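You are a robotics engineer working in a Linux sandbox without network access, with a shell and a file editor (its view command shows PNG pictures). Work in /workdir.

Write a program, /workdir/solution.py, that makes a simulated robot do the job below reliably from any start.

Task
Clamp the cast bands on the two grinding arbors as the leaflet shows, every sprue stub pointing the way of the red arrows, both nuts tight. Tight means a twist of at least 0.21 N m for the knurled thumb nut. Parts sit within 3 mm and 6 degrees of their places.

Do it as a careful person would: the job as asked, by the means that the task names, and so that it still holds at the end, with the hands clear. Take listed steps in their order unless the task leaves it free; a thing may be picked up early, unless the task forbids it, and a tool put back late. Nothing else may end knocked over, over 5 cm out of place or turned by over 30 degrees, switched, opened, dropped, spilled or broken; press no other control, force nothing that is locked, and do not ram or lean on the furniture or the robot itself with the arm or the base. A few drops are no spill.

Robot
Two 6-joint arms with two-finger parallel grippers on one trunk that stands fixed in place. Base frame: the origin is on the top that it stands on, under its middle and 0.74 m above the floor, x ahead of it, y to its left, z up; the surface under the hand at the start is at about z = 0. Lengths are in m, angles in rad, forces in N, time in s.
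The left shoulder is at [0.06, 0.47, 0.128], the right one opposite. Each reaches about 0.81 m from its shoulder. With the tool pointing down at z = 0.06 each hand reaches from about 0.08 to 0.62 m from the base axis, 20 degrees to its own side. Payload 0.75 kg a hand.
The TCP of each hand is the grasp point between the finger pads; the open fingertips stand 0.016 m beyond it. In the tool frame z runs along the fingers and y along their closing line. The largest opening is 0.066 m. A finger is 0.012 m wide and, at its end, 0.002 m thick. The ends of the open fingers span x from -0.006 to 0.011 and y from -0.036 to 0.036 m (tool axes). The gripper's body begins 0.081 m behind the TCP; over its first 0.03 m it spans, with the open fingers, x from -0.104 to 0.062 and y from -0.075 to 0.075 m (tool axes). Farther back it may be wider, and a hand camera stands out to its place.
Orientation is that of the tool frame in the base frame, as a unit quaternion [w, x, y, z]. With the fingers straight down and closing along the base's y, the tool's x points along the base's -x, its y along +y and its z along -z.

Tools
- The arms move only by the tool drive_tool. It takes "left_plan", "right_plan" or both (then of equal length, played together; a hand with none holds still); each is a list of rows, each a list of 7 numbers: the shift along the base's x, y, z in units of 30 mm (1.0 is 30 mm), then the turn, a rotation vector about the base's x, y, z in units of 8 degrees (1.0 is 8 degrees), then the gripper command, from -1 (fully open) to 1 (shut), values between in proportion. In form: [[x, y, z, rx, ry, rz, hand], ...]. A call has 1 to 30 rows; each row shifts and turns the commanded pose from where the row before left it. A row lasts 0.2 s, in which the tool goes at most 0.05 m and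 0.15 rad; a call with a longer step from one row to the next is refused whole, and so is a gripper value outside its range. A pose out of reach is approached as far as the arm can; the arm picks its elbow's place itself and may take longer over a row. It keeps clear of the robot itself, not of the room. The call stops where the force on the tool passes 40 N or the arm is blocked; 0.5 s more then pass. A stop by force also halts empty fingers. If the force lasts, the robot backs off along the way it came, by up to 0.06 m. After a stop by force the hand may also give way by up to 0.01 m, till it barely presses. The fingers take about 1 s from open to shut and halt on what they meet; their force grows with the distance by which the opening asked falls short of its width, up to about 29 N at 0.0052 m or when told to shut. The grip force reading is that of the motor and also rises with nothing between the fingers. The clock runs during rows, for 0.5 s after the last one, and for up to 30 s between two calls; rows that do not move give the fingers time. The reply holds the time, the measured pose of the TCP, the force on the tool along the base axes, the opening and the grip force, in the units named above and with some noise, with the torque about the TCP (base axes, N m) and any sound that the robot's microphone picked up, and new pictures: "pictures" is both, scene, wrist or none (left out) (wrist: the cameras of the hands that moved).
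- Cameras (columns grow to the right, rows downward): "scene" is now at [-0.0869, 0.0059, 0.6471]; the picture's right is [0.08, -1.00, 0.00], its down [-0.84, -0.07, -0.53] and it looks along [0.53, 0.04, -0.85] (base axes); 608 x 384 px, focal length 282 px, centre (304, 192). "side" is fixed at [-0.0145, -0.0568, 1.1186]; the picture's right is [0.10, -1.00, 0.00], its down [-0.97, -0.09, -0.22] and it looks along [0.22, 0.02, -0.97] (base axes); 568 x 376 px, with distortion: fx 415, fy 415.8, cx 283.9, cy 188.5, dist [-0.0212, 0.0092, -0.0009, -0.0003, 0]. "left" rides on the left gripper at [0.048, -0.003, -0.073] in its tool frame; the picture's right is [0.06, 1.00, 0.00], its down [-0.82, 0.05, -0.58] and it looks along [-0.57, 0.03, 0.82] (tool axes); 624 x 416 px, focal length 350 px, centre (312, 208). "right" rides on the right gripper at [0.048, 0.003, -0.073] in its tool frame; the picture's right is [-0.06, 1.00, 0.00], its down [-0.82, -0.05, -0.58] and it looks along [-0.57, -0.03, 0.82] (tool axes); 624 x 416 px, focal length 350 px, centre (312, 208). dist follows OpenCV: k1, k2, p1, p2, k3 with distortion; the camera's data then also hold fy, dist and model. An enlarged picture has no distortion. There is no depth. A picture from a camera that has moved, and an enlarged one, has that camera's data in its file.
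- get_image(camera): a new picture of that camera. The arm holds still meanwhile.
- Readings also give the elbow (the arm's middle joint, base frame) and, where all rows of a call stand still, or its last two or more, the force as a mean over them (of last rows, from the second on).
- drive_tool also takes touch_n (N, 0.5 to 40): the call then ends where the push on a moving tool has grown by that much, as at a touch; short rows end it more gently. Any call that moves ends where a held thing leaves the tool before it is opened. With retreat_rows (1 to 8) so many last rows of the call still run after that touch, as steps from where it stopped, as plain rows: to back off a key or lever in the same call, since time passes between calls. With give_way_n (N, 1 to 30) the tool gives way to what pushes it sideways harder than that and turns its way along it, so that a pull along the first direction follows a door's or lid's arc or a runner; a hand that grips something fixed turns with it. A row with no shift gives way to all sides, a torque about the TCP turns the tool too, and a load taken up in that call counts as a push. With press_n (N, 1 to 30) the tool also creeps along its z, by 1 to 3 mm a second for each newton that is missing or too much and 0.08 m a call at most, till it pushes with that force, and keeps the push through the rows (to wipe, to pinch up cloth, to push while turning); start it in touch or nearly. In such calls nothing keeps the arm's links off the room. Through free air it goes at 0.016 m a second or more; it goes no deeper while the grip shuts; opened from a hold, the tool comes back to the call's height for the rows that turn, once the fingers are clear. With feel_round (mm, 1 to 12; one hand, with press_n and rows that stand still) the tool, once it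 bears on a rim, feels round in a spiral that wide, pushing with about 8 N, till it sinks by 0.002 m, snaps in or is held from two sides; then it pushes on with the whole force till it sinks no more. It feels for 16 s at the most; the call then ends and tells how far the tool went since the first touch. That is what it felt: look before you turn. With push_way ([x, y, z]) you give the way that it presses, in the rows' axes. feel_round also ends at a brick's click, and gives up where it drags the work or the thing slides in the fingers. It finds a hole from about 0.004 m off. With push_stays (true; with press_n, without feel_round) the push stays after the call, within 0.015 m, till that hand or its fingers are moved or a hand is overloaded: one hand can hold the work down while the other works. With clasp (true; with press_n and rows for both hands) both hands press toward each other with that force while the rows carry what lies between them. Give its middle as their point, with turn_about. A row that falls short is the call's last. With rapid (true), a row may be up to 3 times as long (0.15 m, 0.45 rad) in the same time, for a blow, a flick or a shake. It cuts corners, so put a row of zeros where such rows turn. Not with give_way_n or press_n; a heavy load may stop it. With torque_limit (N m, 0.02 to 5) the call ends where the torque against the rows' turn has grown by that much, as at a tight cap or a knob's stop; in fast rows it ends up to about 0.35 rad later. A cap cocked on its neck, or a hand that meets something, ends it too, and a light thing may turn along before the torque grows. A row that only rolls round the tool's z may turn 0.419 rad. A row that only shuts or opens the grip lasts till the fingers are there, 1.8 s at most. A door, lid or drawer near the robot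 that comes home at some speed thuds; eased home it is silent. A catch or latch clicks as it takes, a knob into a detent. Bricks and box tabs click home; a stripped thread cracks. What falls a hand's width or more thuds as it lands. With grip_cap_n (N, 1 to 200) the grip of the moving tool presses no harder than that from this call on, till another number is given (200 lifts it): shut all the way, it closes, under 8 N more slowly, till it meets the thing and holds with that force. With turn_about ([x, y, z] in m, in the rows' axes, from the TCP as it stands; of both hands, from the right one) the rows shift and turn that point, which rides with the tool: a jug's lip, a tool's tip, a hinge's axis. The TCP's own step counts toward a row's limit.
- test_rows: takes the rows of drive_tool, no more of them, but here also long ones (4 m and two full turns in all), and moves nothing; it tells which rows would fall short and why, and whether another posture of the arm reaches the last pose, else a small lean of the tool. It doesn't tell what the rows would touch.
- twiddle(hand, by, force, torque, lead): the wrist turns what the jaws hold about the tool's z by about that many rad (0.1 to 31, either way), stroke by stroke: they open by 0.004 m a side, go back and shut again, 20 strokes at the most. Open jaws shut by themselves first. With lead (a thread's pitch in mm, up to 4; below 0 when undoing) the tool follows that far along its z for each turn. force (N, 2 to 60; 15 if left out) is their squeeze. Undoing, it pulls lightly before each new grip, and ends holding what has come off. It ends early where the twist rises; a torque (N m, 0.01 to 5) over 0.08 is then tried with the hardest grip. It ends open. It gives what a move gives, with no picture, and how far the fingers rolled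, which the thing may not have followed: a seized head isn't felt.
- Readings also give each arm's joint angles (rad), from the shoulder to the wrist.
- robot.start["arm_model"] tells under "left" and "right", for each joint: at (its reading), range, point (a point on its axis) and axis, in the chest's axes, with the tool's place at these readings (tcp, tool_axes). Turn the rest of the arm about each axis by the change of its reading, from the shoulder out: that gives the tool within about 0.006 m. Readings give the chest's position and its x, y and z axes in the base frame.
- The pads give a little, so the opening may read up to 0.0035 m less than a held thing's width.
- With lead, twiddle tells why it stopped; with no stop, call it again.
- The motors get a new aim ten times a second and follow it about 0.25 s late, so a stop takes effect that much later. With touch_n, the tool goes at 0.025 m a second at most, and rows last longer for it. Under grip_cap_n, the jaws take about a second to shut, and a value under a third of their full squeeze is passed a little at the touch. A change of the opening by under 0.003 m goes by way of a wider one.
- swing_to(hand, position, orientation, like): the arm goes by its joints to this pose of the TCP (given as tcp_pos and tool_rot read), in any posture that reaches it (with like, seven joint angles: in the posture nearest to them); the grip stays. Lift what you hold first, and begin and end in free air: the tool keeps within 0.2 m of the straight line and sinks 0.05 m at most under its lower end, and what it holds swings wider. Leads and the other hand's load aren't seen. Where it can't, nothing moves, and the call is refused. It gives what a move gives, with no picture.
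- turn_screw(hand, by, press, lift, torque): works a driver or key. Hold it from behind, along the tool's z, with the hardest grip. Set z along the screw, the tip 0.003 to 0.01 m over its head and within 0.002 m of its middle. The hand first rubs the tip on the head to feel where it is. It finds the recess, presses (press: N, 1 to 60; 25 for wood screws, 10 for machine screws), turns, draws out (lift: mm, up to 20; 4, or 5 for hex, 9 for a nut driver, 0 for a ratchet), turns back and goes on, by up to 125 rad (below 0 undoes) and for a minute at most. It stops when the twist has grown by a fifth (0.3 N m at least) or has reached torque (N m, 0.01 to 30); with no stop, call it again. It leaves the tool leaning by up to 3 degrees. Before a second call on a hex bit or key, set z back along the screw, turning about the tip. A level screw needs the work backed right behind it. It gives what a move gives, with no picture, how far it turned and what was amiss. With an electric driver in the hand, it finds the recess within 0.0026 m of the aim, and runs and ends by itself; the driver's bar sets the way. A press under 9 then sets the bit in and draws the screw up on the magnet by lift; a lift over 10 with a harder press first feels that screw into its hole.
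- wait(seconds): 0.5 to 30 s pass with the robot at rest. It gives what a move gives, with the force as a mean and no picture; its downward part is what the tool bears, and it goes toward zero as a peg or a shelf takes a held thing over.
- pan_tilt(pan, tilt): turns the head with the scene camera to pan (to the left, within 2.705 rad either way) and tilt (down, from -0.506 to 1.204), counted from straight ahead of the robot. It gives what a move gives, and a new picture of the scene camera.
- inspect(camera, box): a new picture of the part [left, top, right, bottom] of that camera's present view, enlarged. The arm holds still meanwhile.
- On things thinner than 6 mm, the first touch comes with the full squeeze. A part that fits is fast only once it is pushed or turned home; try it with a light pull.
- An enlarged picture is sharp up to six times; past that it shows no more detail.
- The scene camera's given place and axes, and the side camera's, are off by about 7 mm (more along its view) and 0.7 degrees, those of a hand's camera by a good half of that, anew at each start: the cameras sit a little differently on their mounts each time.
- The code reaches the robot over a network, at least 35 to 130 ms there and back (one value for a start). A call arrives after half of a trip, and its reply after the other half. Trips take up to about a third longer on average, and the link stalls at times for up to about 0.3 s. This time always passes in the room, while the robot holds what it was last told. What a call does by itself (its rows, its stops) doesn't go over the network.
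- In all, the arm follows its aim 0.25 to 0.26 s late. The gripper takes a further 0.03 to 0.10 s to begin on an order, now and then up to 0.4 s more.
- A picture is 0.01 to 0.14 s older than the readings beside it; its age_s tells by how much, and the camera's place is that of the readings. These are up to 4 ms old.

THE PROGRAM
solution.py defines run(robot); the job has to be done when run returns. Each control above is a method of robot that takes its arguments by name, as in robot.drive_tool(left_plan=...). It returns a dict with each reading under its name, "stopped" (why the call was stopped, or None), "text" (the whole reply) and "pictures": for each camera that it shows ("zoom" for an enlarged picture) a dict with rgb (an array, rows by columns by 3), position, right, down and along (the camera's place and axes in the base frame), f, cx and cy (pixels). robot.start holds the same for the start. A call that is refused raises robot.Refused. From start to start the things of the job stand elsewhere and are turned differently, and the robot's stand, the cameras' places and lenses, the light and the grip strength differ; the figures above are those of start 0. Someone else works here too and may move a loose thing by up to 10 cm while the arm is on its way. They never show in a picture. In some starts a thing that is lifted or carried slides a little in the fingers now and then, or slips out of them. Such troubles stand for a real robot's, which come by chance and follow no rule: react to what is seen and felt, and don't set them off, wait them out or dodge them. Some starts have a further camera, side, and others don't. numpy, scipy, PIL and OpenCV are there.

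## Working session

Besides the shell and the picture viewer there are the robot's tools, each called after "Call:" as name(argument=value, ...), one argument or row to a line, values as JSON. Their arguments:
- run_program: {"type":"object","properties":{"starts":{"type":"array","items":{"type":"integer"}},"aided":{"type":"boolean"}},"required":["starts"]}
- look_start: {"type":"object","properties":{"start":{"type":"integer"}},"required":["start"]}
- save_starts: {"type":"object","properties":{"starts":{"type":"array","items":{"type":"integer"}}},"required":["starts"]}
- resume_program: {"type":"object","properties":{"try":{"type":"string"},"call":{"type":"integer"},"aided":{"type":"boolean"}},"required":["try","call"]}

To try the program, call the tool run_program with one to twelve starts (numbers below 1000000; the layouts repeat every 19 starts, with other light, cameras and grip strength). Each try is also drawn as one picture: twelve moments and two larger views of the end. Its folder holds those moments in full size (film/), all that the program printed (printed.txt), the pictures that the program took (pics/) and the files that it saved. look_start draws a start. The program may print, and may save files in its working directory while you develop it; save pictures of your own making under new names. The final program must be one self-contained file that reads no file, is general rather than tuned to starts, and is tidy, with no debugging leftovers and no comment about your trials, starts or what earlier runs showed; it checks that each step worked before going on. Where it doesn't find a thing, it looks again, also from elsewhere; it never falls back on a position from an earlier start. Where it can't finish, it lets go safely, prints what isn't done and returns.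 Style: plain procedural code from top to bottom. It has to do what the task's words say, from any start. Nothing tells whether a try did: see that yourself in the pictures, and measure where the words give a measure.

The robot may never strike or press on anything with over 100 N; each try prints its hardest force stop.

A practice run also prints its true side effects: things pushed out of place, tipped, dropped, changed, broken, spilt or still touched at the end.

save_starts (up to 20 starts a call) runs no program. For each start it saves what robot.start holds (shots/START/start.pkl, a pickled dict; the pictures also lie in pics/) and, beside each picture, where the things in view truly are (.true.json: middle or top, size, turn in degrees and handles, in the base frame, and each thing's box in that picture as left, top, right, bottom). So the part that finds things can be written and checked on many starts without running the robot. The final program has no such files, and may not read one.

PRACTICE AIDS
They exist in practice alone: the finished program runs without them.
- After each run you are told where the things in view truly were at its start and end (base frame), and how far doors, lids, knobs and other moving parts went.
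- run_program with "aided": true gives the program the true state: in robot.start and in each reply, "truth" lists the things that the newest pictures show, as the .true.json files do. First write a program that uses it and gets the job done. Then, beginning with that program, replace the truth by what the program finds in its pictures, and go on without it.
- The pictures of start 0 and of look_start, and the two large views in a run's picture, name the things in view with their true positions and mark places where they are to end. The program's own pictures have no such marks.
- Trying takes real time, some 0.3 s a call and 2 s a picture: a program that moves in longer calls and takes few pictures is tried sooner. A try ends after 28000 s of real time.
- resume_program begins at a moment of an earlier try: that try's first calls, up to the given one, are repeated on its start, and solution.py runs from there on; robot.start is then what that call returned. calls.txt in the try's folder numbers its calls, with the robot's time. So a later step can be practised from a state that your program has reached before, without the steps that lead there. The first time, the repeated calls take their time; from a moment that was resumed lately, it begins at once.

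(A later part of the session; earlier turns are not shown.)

```bash
cd /workdir && grep -h "^span" runs/02[37]_start*/trace.txt | awk '{printf "%d..%d ", $2*57.3, $3*57.3}'; echo; cat src/*.py | grep -v '^ *#T ' | awk 'length>120' | wc -l; cat src/b_vision.py
```

```text
-230..100 -100..230 -230..100 -100..230 -230..100 -230..100 -100..230 -100..230 -240..90 -240..90 -230..100 -230..100 -100..230 -100..230 -100..230 -100..230 -230..100 -230..90 -100..230 -100..230 -220..100 -100..230 -100..230 -100..230 -230..90 -90..240 -90..240 -90..240 
50
# ---------------------------------------------------------------- pictures

def view_of(picture, gains=1):
    axes = squared_up([picture["right"], picture["down"], picture["along"]])
    return dict(pose=frame(picture["position"], axes), f=picture["f"], rgb=(picture["rgb"] * gains).astype(np.float32),
                centre=np.array([picture["cx"], picture["cy"]]) - 0.5)


def project(view, points):
    local = (np.asarray(points) - view["pose"][:3, 3]) @ view["pose"][:3, :3]
    return local[..., :2] / np.maximum(local[..., 2:], 1e-3) * view["f"] + view["centre"]


def at_height(view, point, z):
    """Where the line of sight through the point is at height z."""
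    eye = view["pose"][:3, 3]
    return eye + (point - eye) * (z - eye[2]) / (point[..., 2:] - eye[2])


def sample(image, pixels):
    pixels = np.asarray(pixels, np.float32)
    return cv2.remap(image, pixels[..., 0], pixels[..., 1], cv2.INTER_LINEAR, borderMode=cv2.BORDER_REPLICATE)


def in_sight(view, pixels):
    height, width = view["rgb"].shape[:2]
    inside = (pixels > 2).all(-1) & (pixels < [width - 3, height - 3]).all(-1)
    if "hidden" in view:
        inside &= sample(view["hidden"], pixels.reshape(len(pixels), -1, 2)).reshape(inside.shape) == 0
    return inside


def grid(centre, half, step, z):
    """Points of a level grid, with x along the rows and y along the columns."""
    xs, ys = (middle + step * np.arange(-round(h / step), round(h / step) + 1) for middle, h in zip(centre, half))
    return np.stack(np.broadcast_arrays(xs[:, None], ys[None, :], z), -1)


def hand_view(arm, picture):
    """A hand camera's picture with the camera's corrected pose, the tool's pose and the fingers masked."""
    view = view_of(picture, arm["gains"])
    view["joints"] = joints_for(arm, view["pose"] @ np.linalg.inv(arm["mount"]), arm["joints"], np.zeros(16))
    view["tool"] = true_tool(arm, view["joints"], arm["errors"])
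    view["pose"] = true_camera(arm, view["joints"], arm["errors"])
    hidden = np.zeros(view["rgb"].shape[:2], np.uint8)
    for corners in finger_corners(arm["gap"]):
        out = np.array([0, np.sign(corners[0, 1]) * 0.1, 0])
        shoulder = corners[1] + 0.6 * (corners[0] - corners[1])
        root = corners[2] + 1.4 * (corners[3] - corners[2])
        polygon = carried(view["tool"], [shoulder + out, shoulder, corners[1], corners[2], root, root + out])
        cv2.fillPoly(hidden, [np.round(project(view, polygon)).astype(np.int32)], 255)
    view["hidden"] = cv2.dilate(hidden, np.ones((2 * round(view["f"] / 150) + 1,) * 2, np.uint8))
    return view


# ---------------------------------------------------------------- outlines, as rows of point and tangent

def line(start, end, count, margin=1.2 * MM):
    start, end = np.array(start, float), np.array(end, float)
    length = np.linalg.norm(end - start)
    along = (end - start) / length
    return np.hstack([start + np.linspace(margin, length - margin, count)[:, None] * along, np.tile(along, (count, 1))])


def arc(centre, radius, middle=0.0, half=np.pi, count=24):
    angles = middle + half * ((np.arange(count) + 0.5) * 2 / count - 1)
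    out = np.c_[np.cos(angles), np.sin(angles), np.zeros(count)]
    return np.hstack([centre + radius * out, np.cross([0, 0, 1], out)])


def finger_corners(gap):
    return [(FINGER + [0, gap / 2, 0]) * [1, side, 1] for side in (-1, 1)]


def finger_outline(gap):
    return np.vstack([line(*ends) for c in finger_corners(gap) for ends in (
        (0.75 * c[0] + 0.25 * c[1], c[1], 16), (c[1], c[2], 8), (c[2], 0.9 * c[3] + 0.1 * c[2], 20))])


def arrow(y):
    half = np.array([[-16, 3.09], [-30.1, 3.09], [-30.1, 9.3], [-42.4, 0]]) * MM
    return np.vstack([half, half[2::-1] * [1, -1]]) + [0, y]


def label():
    return np.array([[-22.05, -22.13], [-40.3, -22.13], [-40.3, 22.13], [-22.05, 22.13]]) * MM


def bar_corners():
    return np.array([[-1, -1], [1, -1], [1, 1], [-1, 1]]) * [BAR_HALF, SHAPES["bar"][0]]


def plate_outline(eye):
    """The printed arrows and label, the far rims of the plate and the flanks of the bare arbors."""
    edges = []
    for corners in (arrow(ARBOR_Y), arrow(-ARBOR_Y), label()):
        for a, b in zip(corners, np.roll(corners, -1, 0)):
            edges.append(line([*a, PLATE_TOP], [*b, PLATE_TOP], min(18, round(apart(a, b) / (1.8 * MM)))))
    for a, b in zip(RIM, np.roll(RIM, -1, 0)):
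        if (eye[:2] - a) @ [b[1] - a[1], a[0] - b[0]] < 0:
            edges.append(line([*a, PLATE_TOP - 1.1 * MM], [*b, PLATE_TOP - 1.1 * MM], 24, 4 * MM))
    for axis, radius in zip(ARBORS[:, :2], (8.04 * MM, 9.8 * MM)):
        for side in (-1, 1):
            angle = heading(eye[:2] - axis) + side * np.arccos(min(0.9, radius / apart(eye, axis)))
            flank = axis + radius * np.array([np.cos(angle), np.sin(angle)])
            edges.append(line([*flank, SEAT + 3 * MM], [*flank, SHANK_TOP - 3 * MM], 10))
    return np.vstack(edges)


def part_outline(kind, eye):
    """The edges of a part that are seen from the eye, in its own frame (origin in the middle of its underside)."""
    outer, bore, height, bulge, rise = SHAPES[kind]
    top = np.array([0, 0, height])
    if kind == "bar":
        corners = bar_corners()
        sides = [line([*a, height], [*b, height], round(apart(a, b) / (3 * MM)), 4 * MM)
                 for a, b in zip(corners, np.roll(corners, -1, 0))]
        return np.vstack(sides + [arc(top + [x, 0, 0], bore) for x in (-ARBOR_Y, ARBOR_Y)])
    if kind == "nut":
        return np.vstack([arc(top, outer, count=64), arc(top, bore), arc(top - [0, 0, COUNTERSINK], bore - COUNTERSINK)])
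    rim = arc(top / 2, outer, count=72)
    out = rim[:, :3] * [1, 1, 0] / outer
    slope = -((eye - rim[:, :3]) * out).sum(1) / (eye[2] - height / 2)
    size = np.hypot(bulge, rise * slope)
    rim[:, :3] += out * (bulge ** 2 / size - bulge)[:, None]
    rim[:, 2] += np.sign(slope) * (height / 2 - rise) + rise ** 2 * slope / size
    return np.vstack([rim, arc(top - [0, 0, 0.5 * MM], bore, heading(eye), 1.1, 20)])


# ---------------------------------------------------------------- fitting an outline to a picture

def strongest_edges(image, pixels, normals, reach):
    """How far along each normal the strongest edge lies, and whether there is one."""
    steps = np.arange(-reach - 1, reach + 1.01, 0.5)
    profiles = sample(image, pixels[:, None] + normals[:, None] * steps[:, None])
    slope = np.linalg.norm(ndimage.gaussian_filter1d(profiles, 1.5, axis=1, order=1, mode="nearest"), axis=2) * 2
    best = slope[:, 2:-2].argmax(1) + 2
    before, peak, after = (slope[np.arange(len(best)), best + k] for k in (-1, 0, 1))
    shift = steps[best] + 0.5 * np.clip(0.5 * (before - after) / np.minimum(before - 2 * peak + after, -1e-6), -1, 1)
    return shift, (peak >= np.maximum(before, after)) & (peak > 2.5)


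def track(view, outline, pose, spread, reaches, step=np.zeros(6)):
    """Moves a pose with the covariance `spread` till its outline lies on the picture's edges.

    Returns the step, its covariance and the share of the visible outline that found its edge.
    """
    stiffness = np.linalg.inv(spread)
    scale = view["f"] / np.linalg.norm(view["pose"][:3, 3] - pose[:3, 3])
    for reach in np.maximum(np.array(reaches) * MM * scale, 1.5):
        now = nudged(pose, step)
        points = carried(now, outline[:, :3])
        pixels = project(view, points)
        along = project(view, points + 1e-4 * outline[:, 3:] @ now[:3, :3].T) - pixels
        normals = along[:, ::-1] * [-1, 1] / (np.linalg.norm(along, axis=1)[:, None] + 1e-12)
        shift, found = strongest_edges(view["rgb"], pixels, normals, reach)
        seen = in_sight(view, pixels)
        pull = np.stack([((project(view, points + 1e-5 * e) - pixels) * normals).sum(1) / 1e-5 for e in np.eye(3)], 1)
        jacobian = np.hstack([pull, np.cross(points - now[:3, 3], pull)])
        noise, change = max(0.4, reach / 4), np.zeros(6)
        for slack in (3, 2, 1, 1):
            weights = (seen & found) / (4 * noise ** 2 + (2 * (shift - jacobian @ change) / slack) ** 2)
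            firmness = jacobian.T @ (jacobian * weights[:, None]) + stiffness
            change = np.linalg.solve(firmness, jacobian.T @ (weights * shift) - stiffness @ step)
        step = step + change
    fitting = seen & found & (np.abs(shift - jacobian @ change) < max(0.8, 0.2 * MM * scale))
    return step, np.linalg.inv(firmness), fitting.sum() / max(seen.sum(), 0.3 * len(seen))


def variances(shift, lift, tilt, yaw):
    return np.diag(np.array([shift, shift, lift, tilt, tilt, yaw]) ** 2)


def stencils(polygons, step, halo, holes=()):
    """Weights that take the mean within the polygons, and in a halo round them."""
    size = round((np.linalg.norm(np.vstack(polygons), axis=1).max() + halo) / step) + 1
    within = np.zeros((2 * size + 1,) * 2, np.float32)
    for index, corners in enumerate([*polygons, *holes]):
        cv2.fillPoly(within, [np.round(corners[:, ::-1] / step + size).astype(np.int32)], int(index < len(polygons)))
    round_it = cv2.dilate(within, cv2.getStructuringElement(cv2.MORPH_ELLIPSE, (2 * round(halo / step) + 1,) * 2)) - within
    return within / within.sum(), round_it / round_it.sum()


def filtered(image, weights):
    return cv2.filter2D(image.astype(np.float32), -1, weights, borderType=cv2.BORDER_CONSTANT)


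def stand_out(image, seen, polygons, yaw, step, halo):
    """At each cell of a level picture, how much higher it is within the turned polygons than round them."""
    turned = [corners @ rotation([0, 0, yaw])[:2, :2].T for corners in polygons]
    within, round_it = (filtered(image * seen, weights) / np.maximum(filtered(seen, weights), 0.6)
                        for weights in stencils(turned, step, halo))
    return within - round_it


def best_of(points, yaws, scores):
    turn, *cell = np.unravel_index(np.argmax(scores), np.shape(scores))
    return level([*points[tuple(cell)][:2], 0], yaws[turn]), np.max(scores)


def plate_match(view, around, half, step, yaws):
    """The plate's level pose at which its red arrows and white label match the picture best."""
    points = grid(around, half, step, PLATE_TOP)
    pixels = project(view, points)
    seen = in_sight(view, pixels)
    r, g, b = np.moveaxis(sample(view["rgb"], pixels), -1, 0)
    red = np.clip((r - 1.3 * np.maximum(g, b)) / (r + 10), 0, 0.3) * (b > 0.7 * g)
    white = np.clip((np.minimum(r, np.minimum(g, b)) - 70) / 150, 0, 0.3)
    scores = np.array([[stand_out(red, seen, [arrow(ARBOR_Y), arrow(-ARBOR_Y)], yaw, step, 8 * MM),
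                        stand_out(white, seen, [label()], yaw, step, 8 * MM)] for yaw in yaws])
    return best_of(points, yaws, scores.min(1) + 0.2 * scores.sum(1))[0]


def white_balance(view, plate):
    """Gains that make the plate's label a standard grey."""
    points = carried(plate, grid(label().mean(0), (7 * MM, 20 * MM), MM, PLATE_TOP))
    white = np.percentile(sample(view["rgb"], project(view, points)), 70, axis=(0, 1))
    return 180 / white


# ---------------------------------------------------------------- learning an arm's errors

def evidence_from(view, outline, guesses, reaches, wobble, apparent):
    """A known thing's best fit in a picture. apparent(errors) tells where it would appear if the arm had these errors."""
    fits = []
    for guess in guesses:
        rough = nudged(guess, track(view, outline, guess, variances(8 * MM, 6 * MM, 0.03, 0.03), reaches)[0])
        step, doubt, support = track(view, outline, rough, variances(0.01, 0.01, 0.1, 0.1), reaches[-2:])
        fits.append(dict(pose=nudged(rough, step), firmness=np.linalg.inv(doubt + wobble), support=support, apparent=apparent))
    return max(fits, key=lambda fit: fit["support"])


def plate_evidence(arm, picture, plate, searching):
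    view, guesses = hand_view(arm, picture), [plate]
    if searching:
        match = plate_match(view, plate[:3, 3], (0.11, 0.13), MM, heading(plate[:, 0]) + np.arange(-8, 9, 2) * DEGREE)
        middle = np.array([-0.03, 0, PLATE_TOP])
        for z, *tilt in product((0, -6 * MM, 6 * MM), (0, -0.06, 0.06), (0, -0.06, 0.06)):
            axes = rotation([*tilt, 0]) @ match[:3, :3]
            guesses.append(frame(at_height(view, carried(match, middle), PLATE_TOP + z) - axes @ middle, axes))
    return evidence_from(view, plate_outline(carried(np.linalg.inv(guesses[-1]), view["pose"][:3, 3])), guesses,
                         (4, 3, 2, 1.5, 1, 1), variances(0.4 * MM, 0.4 * MM, 0.003, 0.003),
                         lambda errors: view["pose"] @ np.linalg.inv(true_camera(arm, view["joints"], errors)) @ plate)


def finger_evidence(arm, pictures):
    """The fingers stay sharp in the mean of several pictures, while the background blurs."""
    view = dict(view_of(pictures[0]), pose=arm["mount"], rgb=np.mean([one["rgb"] for one in pictures], 0).astype(np.float32))
    guesses = [level(shift) for shift in product((0, -4 * MM, 4 * MM), repeat=3)]
    return evidence_from(view, finger_outline(arm["gap"]), guesses, (5, 4, 3, 2, 1, 0.5, 0.5),
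                         variances(0.2 * MM, 0.3 * MM, 0.003, 0.003),
                         lambda errors: arm["mount"] @ np.linalg.inv(nudged(arm["mount"], errors[10:])))


def likeliest_errors(evidence):
    """The arm's errors that explain all the evidence best, and how badly each piece then fits."""
    errors = np.zeros(16)
    for _ in range(4):
        firmness, pull, misfits = np.diag(LEEWAY ** -2), -errors / LEEWAY ** 2, []
        for piece in evidence:
            expected = piece["apparent"](errors)
            jacobian = np.array([difference(piece["apparent"](errors + 1e-5 * e), expected) / 1e-5 for e in np.eye(16)]).T
            miss = difference(piece["pose"], expected)
            firmness += jacobian.T @ piece["firmness"] @ jacobian
            pull += jacobian.T @ piece["firmness"] @ miss
            misfits.append(miss @ piece["firmness"] @ miss)
        errors = errors + np.linalg.solve(firmness, pull)
    return errors, misfits


def learn_errors(arm, pictures, plate):
    """Fits the arm's errors to its fingers and to the plate in these pictures. Gives the pictures that agree."""
    fingers, good = finger_evidence(arm, pictures), []
    for searching in (True, False, False) if fingers["support"] > 0.55 else ():
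        good = [dict(plate_evidence(arm, picture, plate, searching), picture=picture) for picture in pictures]
        #T tr('supports',fingers['support'],np.round([g['support'] for g in good],2))
        good = [piece for piece in good if piece["support"] > 0.66]
        while good:
            errors, misfits = likeliest_errors(good + [fingers])
            #T tr('misfits',np.round(misfits,1))
            if max(misfits) < 25:
                arm["errors"] = errors
                break
            good.pop(np.argmax(misfits[:-1]))
    return [piece["picture"] for piece in good]
```

```bash
cd /workdir && cat src/c_find.py src/c_tumbled.py; cat ed.py
```

```text
# ---------------------------------------------------------------- finding the parts

def likeness(view, kind, blur=0.8):
    """From 0 to 1, how much each pixel has the kind's colour. On a log scale, shadows change only the lightness."""
    r, g, b = np.moveaxis(np.log(cv2.GaussianBlur(view["rgb"], (0, 0), blur) + 6), -1, 0)
    red, yellow, saturation_leeway, hue_leeway, light, light_leeway = COLOURS[kind]
    saturation = np.hypot(red, yellow)
    along, across = ((r - g) * red + (g - b) * yellow) / saturation, ((g - b) * red - (r - g) * yellow) / saturation
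    across = across * np.clip(saturation / np.maximum(along, 1e-3), 1, 2 if saturation > 0.1 else 1)
    off = ((along - saturation) / saturation_leeway) ** 2 + (across / hue_leeway) ** 2 + (((r + g + b) / 3 - light) / light_leeway) ** 2
    return np.exp(-off / 2).astype(np.float32)


def shifted(image, offset):
    matrix = np.array([[1, 0, -offset[1]], [0, 1, -offset[0]]], np.float32)
    return cv2.warpAffine(image, matrix, image.shape[::-1], borderMode=cv2.BORDER_REPLICATE)


def round_scores(view, image, kind, points, step):
    """How well a round part stands out on all sides if it stood at each of the grid's points."""
    outer, bore, height, _, rise = SHAPES[kind]
    top, foot = (sample(image, project(view, points + [0, 0, z])) for z in (height - rise / 3, rise / 3))
    towards = view["pose"][:2, 3] - points[..., :2]
    contrasts = []
    for angle in np.arange(16) * np.pi / 8:
        out = np.array([np.cos(angle), np.sin(angle)])
        beside = np.where(towards @ out > 0, *(shifted(plane, out * (outer + 1.3 * MM) / step) for plane in (foot, top)))
        contrasts.append(shifted(top, out * (outer - MM) / step) - beside)
    score = np.sort(contrasts, 0)[:-2].mean(0)
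    within = np.mean([shifted(top, arm * 0.0075 / step if kind == "nut" else arm * 0.5 * bore / step) for arm in arc(0, 1, count=8)[:, :2]], 0)
    if kind == "nut":
        score = np.minimum(score, within - 0.2)
    elif kind == "yellow band":
        score = score - within
    return score * in_sight(view, project(view, points + [0, 0, height]))


def blob_scores(view, image, kind, points, step):
    """How well a patch of the part's colour and size stands out at each of the grid's points, whatever its shape."""
    pixels = project(view, points + [0, 0, SHAPES[kind][2] / 2])
    return stand_out(sample(image, pixels), in_sight(view, pixels), [arc(0, SHAPES[kind][0] + MM)[:, :2]], 0, step, 5 * MM)


def bar_scores(view, image, points, step, yaws):
    pixels = project(view, points + [0, 0, SHAPES["bar"][2]])
    plane, seen = sample(image, pixels), in_sight(view, pixels)
    return np.array([stand_out(plane, seen, [bar_corners()], yaw, step, 7 * MM) for yaw in yaws])


def match_part(view, image, kind, around, reach):
    """The best match of the part within reach of a pose and at its height. Gives a level pose and its score."""
    step = 0.8 * MM if kind == "bar" else 0.45 * MM
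    points = grid(around[:2, 3], (reach + (0.07 if kind == "bar" else 0.016),) * 2, step, around[2, 3])
    yaws = heading(around[:, 0]) + (np.arange(-9, 10, 1.5) * DEGREE if kind == "bar" else np.zeros(1))
    scores = bar_scores(view, image, points, step, yaws) if kind == "bar" else round_scores(view, image, kind, points, step)[None]
    pose, score = best_of(points, yaws, scores * (apart(points, around[:3, 3]) < reach))
    pose[2, 3] = around[2, 3]
    return pose, score


def fit_part(view, image, kind, pose, spread, on_arbor=False):
    """Fits the part's outline to the picture's edges, starting once from those of its colour. Gives pose and support."""
    eye = carried(np.linalg.inv(pose), view["pose"][:3, 3])
    outline = part_outline(kind, eye)
    if on_arbor:
        outline = outline[outline[:, :2] @ eye[:2] > -0.3 * SHAPES[kind][0] * apart(eye, [0, 0])]
    tinted = dict(view, rgb=np.dstack([100 * image] * 3))
    starts = [track(first, outline, pose, spread, (1.2, 0.8, 0.5))[0] for first in (tinted, view)]
    step, _, support = max((track(view, outline, pose, spread, (0.3, 0.25), start) for start in starts), key=lambda fit: fit[2])
    return nudged(pose, step), support


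def fit_freely(view, image, kind, pose, spread):
    """As fit_part, but from several starts where one could mislead: along the bar, and within the nut's knurl."""
    shifts = [np.zeros(3)]
    if kind == "bar":
        shifts = np.outer(np.arange(-12, 13, 2), pose[:3, 0])
    if kind == "nut":
        sight = (pose[:3, 3] - view["pose"][:3, 3]) / np.linalg.norm(pose[:3, 3] - view["pose"][:3, 3])
        shifts = [depth * sight + side * view["pose"][:3, 1] for depth, side in product((-3, 0, 3, 6), (-1.5, 0, 1.5))]
    starts = [frame(pose[:3, 3] + shift * MM, pose[:3, :3]) for shift in shifts]
    return max((fit_part(view, image, kind, start, spread) for start in starts), key=lambda fit: fit[1])


def along_stub(view, image, kind, pose):
    """The band's pose turned so that its x runs along the sprue stub, and how clearly the stub shows."""
    outer, _, height, _, _ = SHAPES[kind]
    angles = np.arange(720) * np.pi / 360
    out = np.c_[np.cos(angles), np.sin(angles), 0 * angles]
    across = np.cross([0, 0, 1], out)
    spine = (outer + np.linspace(1.8, 3.6, 5)[:, None, None] * MM) * out + [0, 0, height / 2]
    pixels = [project(view, carried(pose, spine + offset * MM * across)) for offset in (-2.4, -1.8, -0.8, 0, 0.8, 1.8, 2.4)]
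    strips = np.array([sample(image, p).mean(0) for p in pixels])
    middle = strips[2:5].mean(0)
    contrast = np.minimum(middle - strips[:2].mean(0), middle - strips[5:].mean(0))
    contrast = ndimage.gaussian_filter1d(contrast * np.all([in_sight(view, p) for p in pixels[1:-1]], (0, 1)), 2, mode="wrap")
    return pose @ level([0, 0, 0], angles[contrast.argmax()]), contrast.max()


# ---------------------------------------------------------------- parts that have fallen

@lru_cache(None)
def pieces_of(kind):
    """Points on the surface of each convex piece of the part, from below up."""
    outer, _, height, bulge, rise = SHAPES[kind]
    if kind == "bar":
        return [np.array([[x, y, z] for x, y in bar_corners() for z in (0, height)])]
    drums = [(BOSS[0], 0, BOSS[1]), (outer, BOSS[1], height)] if kind == "nut" else [(outer, 0, height)]
    return [np.vstack([arc([0, 0, z], radius - inset * bulge, count=40)[:, :3]
                       for z, inset in ((low, 0.6), (low + 0.5 * rise, 0), (high - 0.5 * rise, 0), (high, 0.6))])
            for radius, low, high in drums]


def middle_of(kind, pose):
    """The middle of what the fingers grip."""
    return carried(pose, [0, 0, (SHAPES[kind][2] + (BOSS[1] if kind == "nut" else 0)) / 2])


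def foot_of(kind, pose):
    return carried(pose, np.vstack(pieces_of(kind)))[:, 2].min()


def top_of(kind, pose):
    return carried(pose, np.vstack(pieces_of(kind)))[:, 2].max()


def tilt_of(pose):
    return np.arccos(np.clip(pose[2, 2], -1, 1))


def lies_flat(kind, pose):
    return tilt_of(pose) < (3 if kind == "bar" else 10) * DEGREE


def shadow_of(view, pose, points, z):
    """The points' hull as the camera sees it against the level z, and which of them make it."""
    flat = at_height(view, carried(pose, points), z)[:, :2].astype(np.float32)
    hull = cv2.convexHull(flat, returnPoints=False)[:, 0]
    return flat[hull], hull


def inside(view, pose, rows, polygon, z):
    flat = at_height(view, carried(pose, rows[:, :3]), z)[:, :2]
    return np.array([cv2.pointPolygonTest(polygon, tuple(point), True) for point in flat])


def fallen_outline(view, kind, pose):
    """The edges of a part in any attitude that the camera sees."""
    outer, bore, height, bulge, _ = SHAPES[kind]
    eye, z = carried(np.linalg.inv(pose), view["pose"][:3, 3]), pose[2, 3]
    edges, nearer = [], None
    for piece in pieces_of(kind)[::1 if eye[2] < BOSS[1] else -1]:
        polygon, hull = shadow_of(view, pose, piece, z)
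        lengths = np.cumsum(apart(polygon, np.roll(polygon, 1, 0)))
        marks = np.arange(0, lengths[-1], lengths[-1] / 60)
        before, point, after = (np.array([np.interp(marks + offset, lengths, c, period=lengths[-1]) for c in piece[hull].T]).T
                                for offset in (-0.5 * MM, 0, 0.5 * MM))
        rows = np.hstack([point, (after - before) / MM])
        edges.append(rows if nearer is None else rows[inside(view, pose, rows, nearer, z) < -0.5 * MM])
        nearer = polygon
    if kind != "bar" and abs(eye[2] - height / 2) > 0.25 * np.linalg.norm(eye):
        near, far = (height, 0) if eye[2] > 0 else (0, height)
        mouth, far_end = arc([0, 0, near], bore, count=36), arc([0, 0, far], bore, count=36)
        edges.append(mouth)
        if kind != "nut":
            edges.append(far_end[inside(view, pose, far_end, shadow_of(view, pose, mouth[:, :3], z)[0], z) > 0.7 * MM])
        faces = [(BOSS[0], 0), (outer, BOSS[1])] if kind == "nut" and near == 0 else [(outer, near)]
        if kind not in BANDS and apart(eye, [0, 0]) > 0.2 * np.linalg.norm(eye):
            edges += [arc([0, 0, at], radius - 0.3 * bulge, heading(eye), 1.0, 12) for radius, at in faces]
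    return np.vstack(edges)


@lru_cache(None)
def attitudes_of(kind):
    if kind == "bar":
        return [rotation([0, 0, yaw]) @ rotation([roll, 0, 0]) for yaw in np.arange(0, 180, 4) * DEGREE for roll in (0, np.pi / 2)]
    tilts = np.arange(0, 181 if kind == "nut" else 91, 15) * DEGREE
    return [rotation([0, 0, yaw]) @ rotation([0, tilt, 0])
            for tilt in tilts for yaw in np.linspace(0, 2 * np.pi, int(24 * np.sin(tilt)) + 1, endpoint=False)]


def match_fallen(view, image, kind, around, reach):
    """For each attitude and a few heights, the pose within reach that matches the part's colour best, with its score."""
    step, size = (1.5 * MM, 0.07) if kind == "bar" else (0.7 * MM, 0.018)
    image, matches = cv2.GaussianBlur(image, (0, 0), 1), []
    for z in (0.009, 0.024):
        centre = at_height(view, around, z)
        points = grid(centre[:2], (reach + size,) * 2, step, z)
        pixels = project(view, points)
        plane, near = sample(image, pixels) * in_sight(view, pixels), apart(points, centre) < reach
        for axes in attitudes_of(kind):
            pose = frame(centre - middle_of(kind, frame(0, axes)), axes)
            polygons = [shadow_of(view, pose, piece, z)[0] - centre[:2] for piece in pieces_of(kind)]
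            mouths = [shadow_of(view, pose, arc([0, 0, end], SHAPES[kind][1])[:, :3], z)[0] for end in (0, SHAPES[kind][2])]
            area, hole = cv2.intersectConvexConvex(*(1000 * mouth for mouth in mouths))
            holes = [hole[:, 0] / 1000 - centre[:2]] if area > 4 and kind != "bar" else []
            scores = filtered(plane, np.subtract(*stencils(polygons, step, 3 * step, holes))) * near
            cell = np.unravel_index(scores.argmax(), scores.shape)
            matches.append((scores[cell], frame(pose[:3, 3] + points[cell] - centre, axes)))
    return sorted(matches, key=lambda match: -match[0])


def locate_fallen(view, image, kind, around, reach):
    """The pose in any attitude that explains most edges, with its score and support."""
    tinted, fits = dict(view, rgb=np.dstack([100 * image] * 3)), []
    for score, start in match_fallen(view, image, kind, around, reach)[:80 if kind == "nut" else 30]:
        sight = start[:3, 3] - view["pose"][:3, 3]
        spread = variances(1.5 * MM, 1.5 * MM, 0.12, 0.12)
        spread[:3, :3] += np.outer(sight, sight) * 0.05 ** 2
        for first in (tinted, view):
            pose = start
            for source, reaches in ((first, (1.0, 0.7)), (view, (0.5, 0.35)), (view, (0.3, 0.25))):
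                outline = fallen_outline(view, kind, pose)
                step, _, support = track(source, outline, pose, spread, reaches)
                pose = nudged(pose, step)
            fits.append(((support - 0.25) * np.sqrt(len(outline) / 100) + 0.5 * score, pose, score, support))
    _, pose, score, support = max(fits, key=lambda fit: fit[0])
    if kind != "nut" and pose[2, 2] < 0:
        pose = pose @ frame([0, 0, SHAPES[kind][2]], np.diag([1, -1, -1]))
    sunk, middle = -1.5 * MM - foot_of(kind, pose), middle_of(kind, pose)
    if 0 < sunk < 0.015:
        pose[:3, 3] += at_height(view, middle, middle[2] + sunk) - middle
    return pose, score, support


def face_relief(view, pose):
    """How strongly, on most sides, an edge runs round within the top of a nut that is taken to stand upright."""
    radii = np.arange(6.2, 11.2, 0.1)[:, None, None] * MM
    points = radii * arc(0, 1, count=48)[:, :3] + [0, 0, SHAPES["nut"][2]]
    light = np.log(sample(cv2.GaussianBlur(view["rgb"][..., :2].mean(2), (0, 0), 0.7), project(view, carried(pose, points))) + 10)
    light = ndimage.gaussian_filter(light, (1.5, 0.5), mode=("nearest", "wrap"))
    return np.median(np.abs(light[6:] - light[:-6]).max(0))


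def levels_of(kind):
    """The heights at which the part may stand, the usual one first."""
    return {"nut": (0, PLATE_TOP), "bar": (REST_TOP, 0)}.get(kind, (POST_TOP, PLATE_TOP, 0))


def locate_upright(view, image, kind, around, reach):
    """The level pose that fits the part best, with its score and support."""
    half, fits = np.array([0, 0, SHAPES[kind][2] / 2]), []
    for z in levels_of(kind):
        start = level(at_height(view, carried(around, half), z + half[2]) - half, heading(around[:, 0]))
        pose, score = match_part(view, image, kind, start, reach)
        pose, support = fit_freely(view, image, kind, pose, variances(3 * MM, 2.5 * MM, 0.004, 0.03))
        usual = abs(z - around[2, 3]) < 5 * MM
        merit = support + 0.3 * score - 0.02 * abs(pose[2, 3] - z) / MM + 0.08 * usual
        pose[:3, 3] = at_height(view, pose[:3, 3], np.clip(pose[2, 3], z - 2.5 * MM, z + 2.5 * MM))
        fits.append((merit, pose, score, support))
    return max(fits, key=lambda fit: fit[0])[1:]


def locate(view, kind, around, reach):
    """The pose of a part that lies within reach of the given one, or None."""
    image = likeness(view, kind, 1.0)
    pose, score, support = locate_upright(view, image, kind, around, reach)
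    #T tr('upright',kind,pose[:3,3]*1000,'score',score,'sup',support)
    if score < 0.2 or (kind == "nut" and face_relief(view, pose) > 0.07):
        support = 0
    if support < 0.8:
        fallen, fallen_score, fallen_support = locate_fallen(view, image, kind, middle_of(kind, around), reach)
        #T tr('fallen',middle_of(kind,fallen)*1000,'tilt',tilt_of(fallen)*57.3,heading(fallen[:,2])*57.3,'foot',foot_of(kind,fallen)*1000,'score',fallen_score,'sup',fallen_support)
        tilted = tilt_of(fallen) > (3 * DEGREE if kind == "bar" else FALLEN)
        better = support < 0.5 or (kind != "nut" and tilted and fallen_support > support + 0.05)
        if better and fallen_score > max(0.2, 0.92 - fallen_support):
            pose, support = fallen, fallen_support
    #T keep('locate',view=view,kind=kind,T=pose,around=around,reach=reach)
    if support < 0.45 or not -0.01 < foot_of(kind, pose) < 0.04:
        return None
    if kind in BANDS and lies_flat(kind, pose):
        pose, clarity = along_stub(view, image, kind, pose)
        #T tr('stub',heading(pose[:,0])*57.3,clarity); LOG[-1][1]['T']=pose
        if clarity < 0.1:
            return None
    return pose



def sub(f,pairs):
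    s=open('/workdir/src/'+f).read()
    for a,b in pairs:
        assert s.count(a)>=1,(f,a)
        s=s.replace(a,b)
    open('/workdir/src/'+f,'w').write(s)
def swap(f,name,new):
    import re
    s=open('/workdir/src/'+f).read()
    m=re.search(r'(?ms)^(@lru_cache\(None\)\n)?def %s\(.*?(?=^\n\n(def |@|# --|[A-Z_]+ =)|\n*\Z)'%name,s);assert m,(f,name)
    s=s[:m.start()]+(new.strip('\n')+'\n' if new else '')+s[m.end()+(0 if new else 2):]
    open('/workdir/src/'+f,'w').write(s)
```

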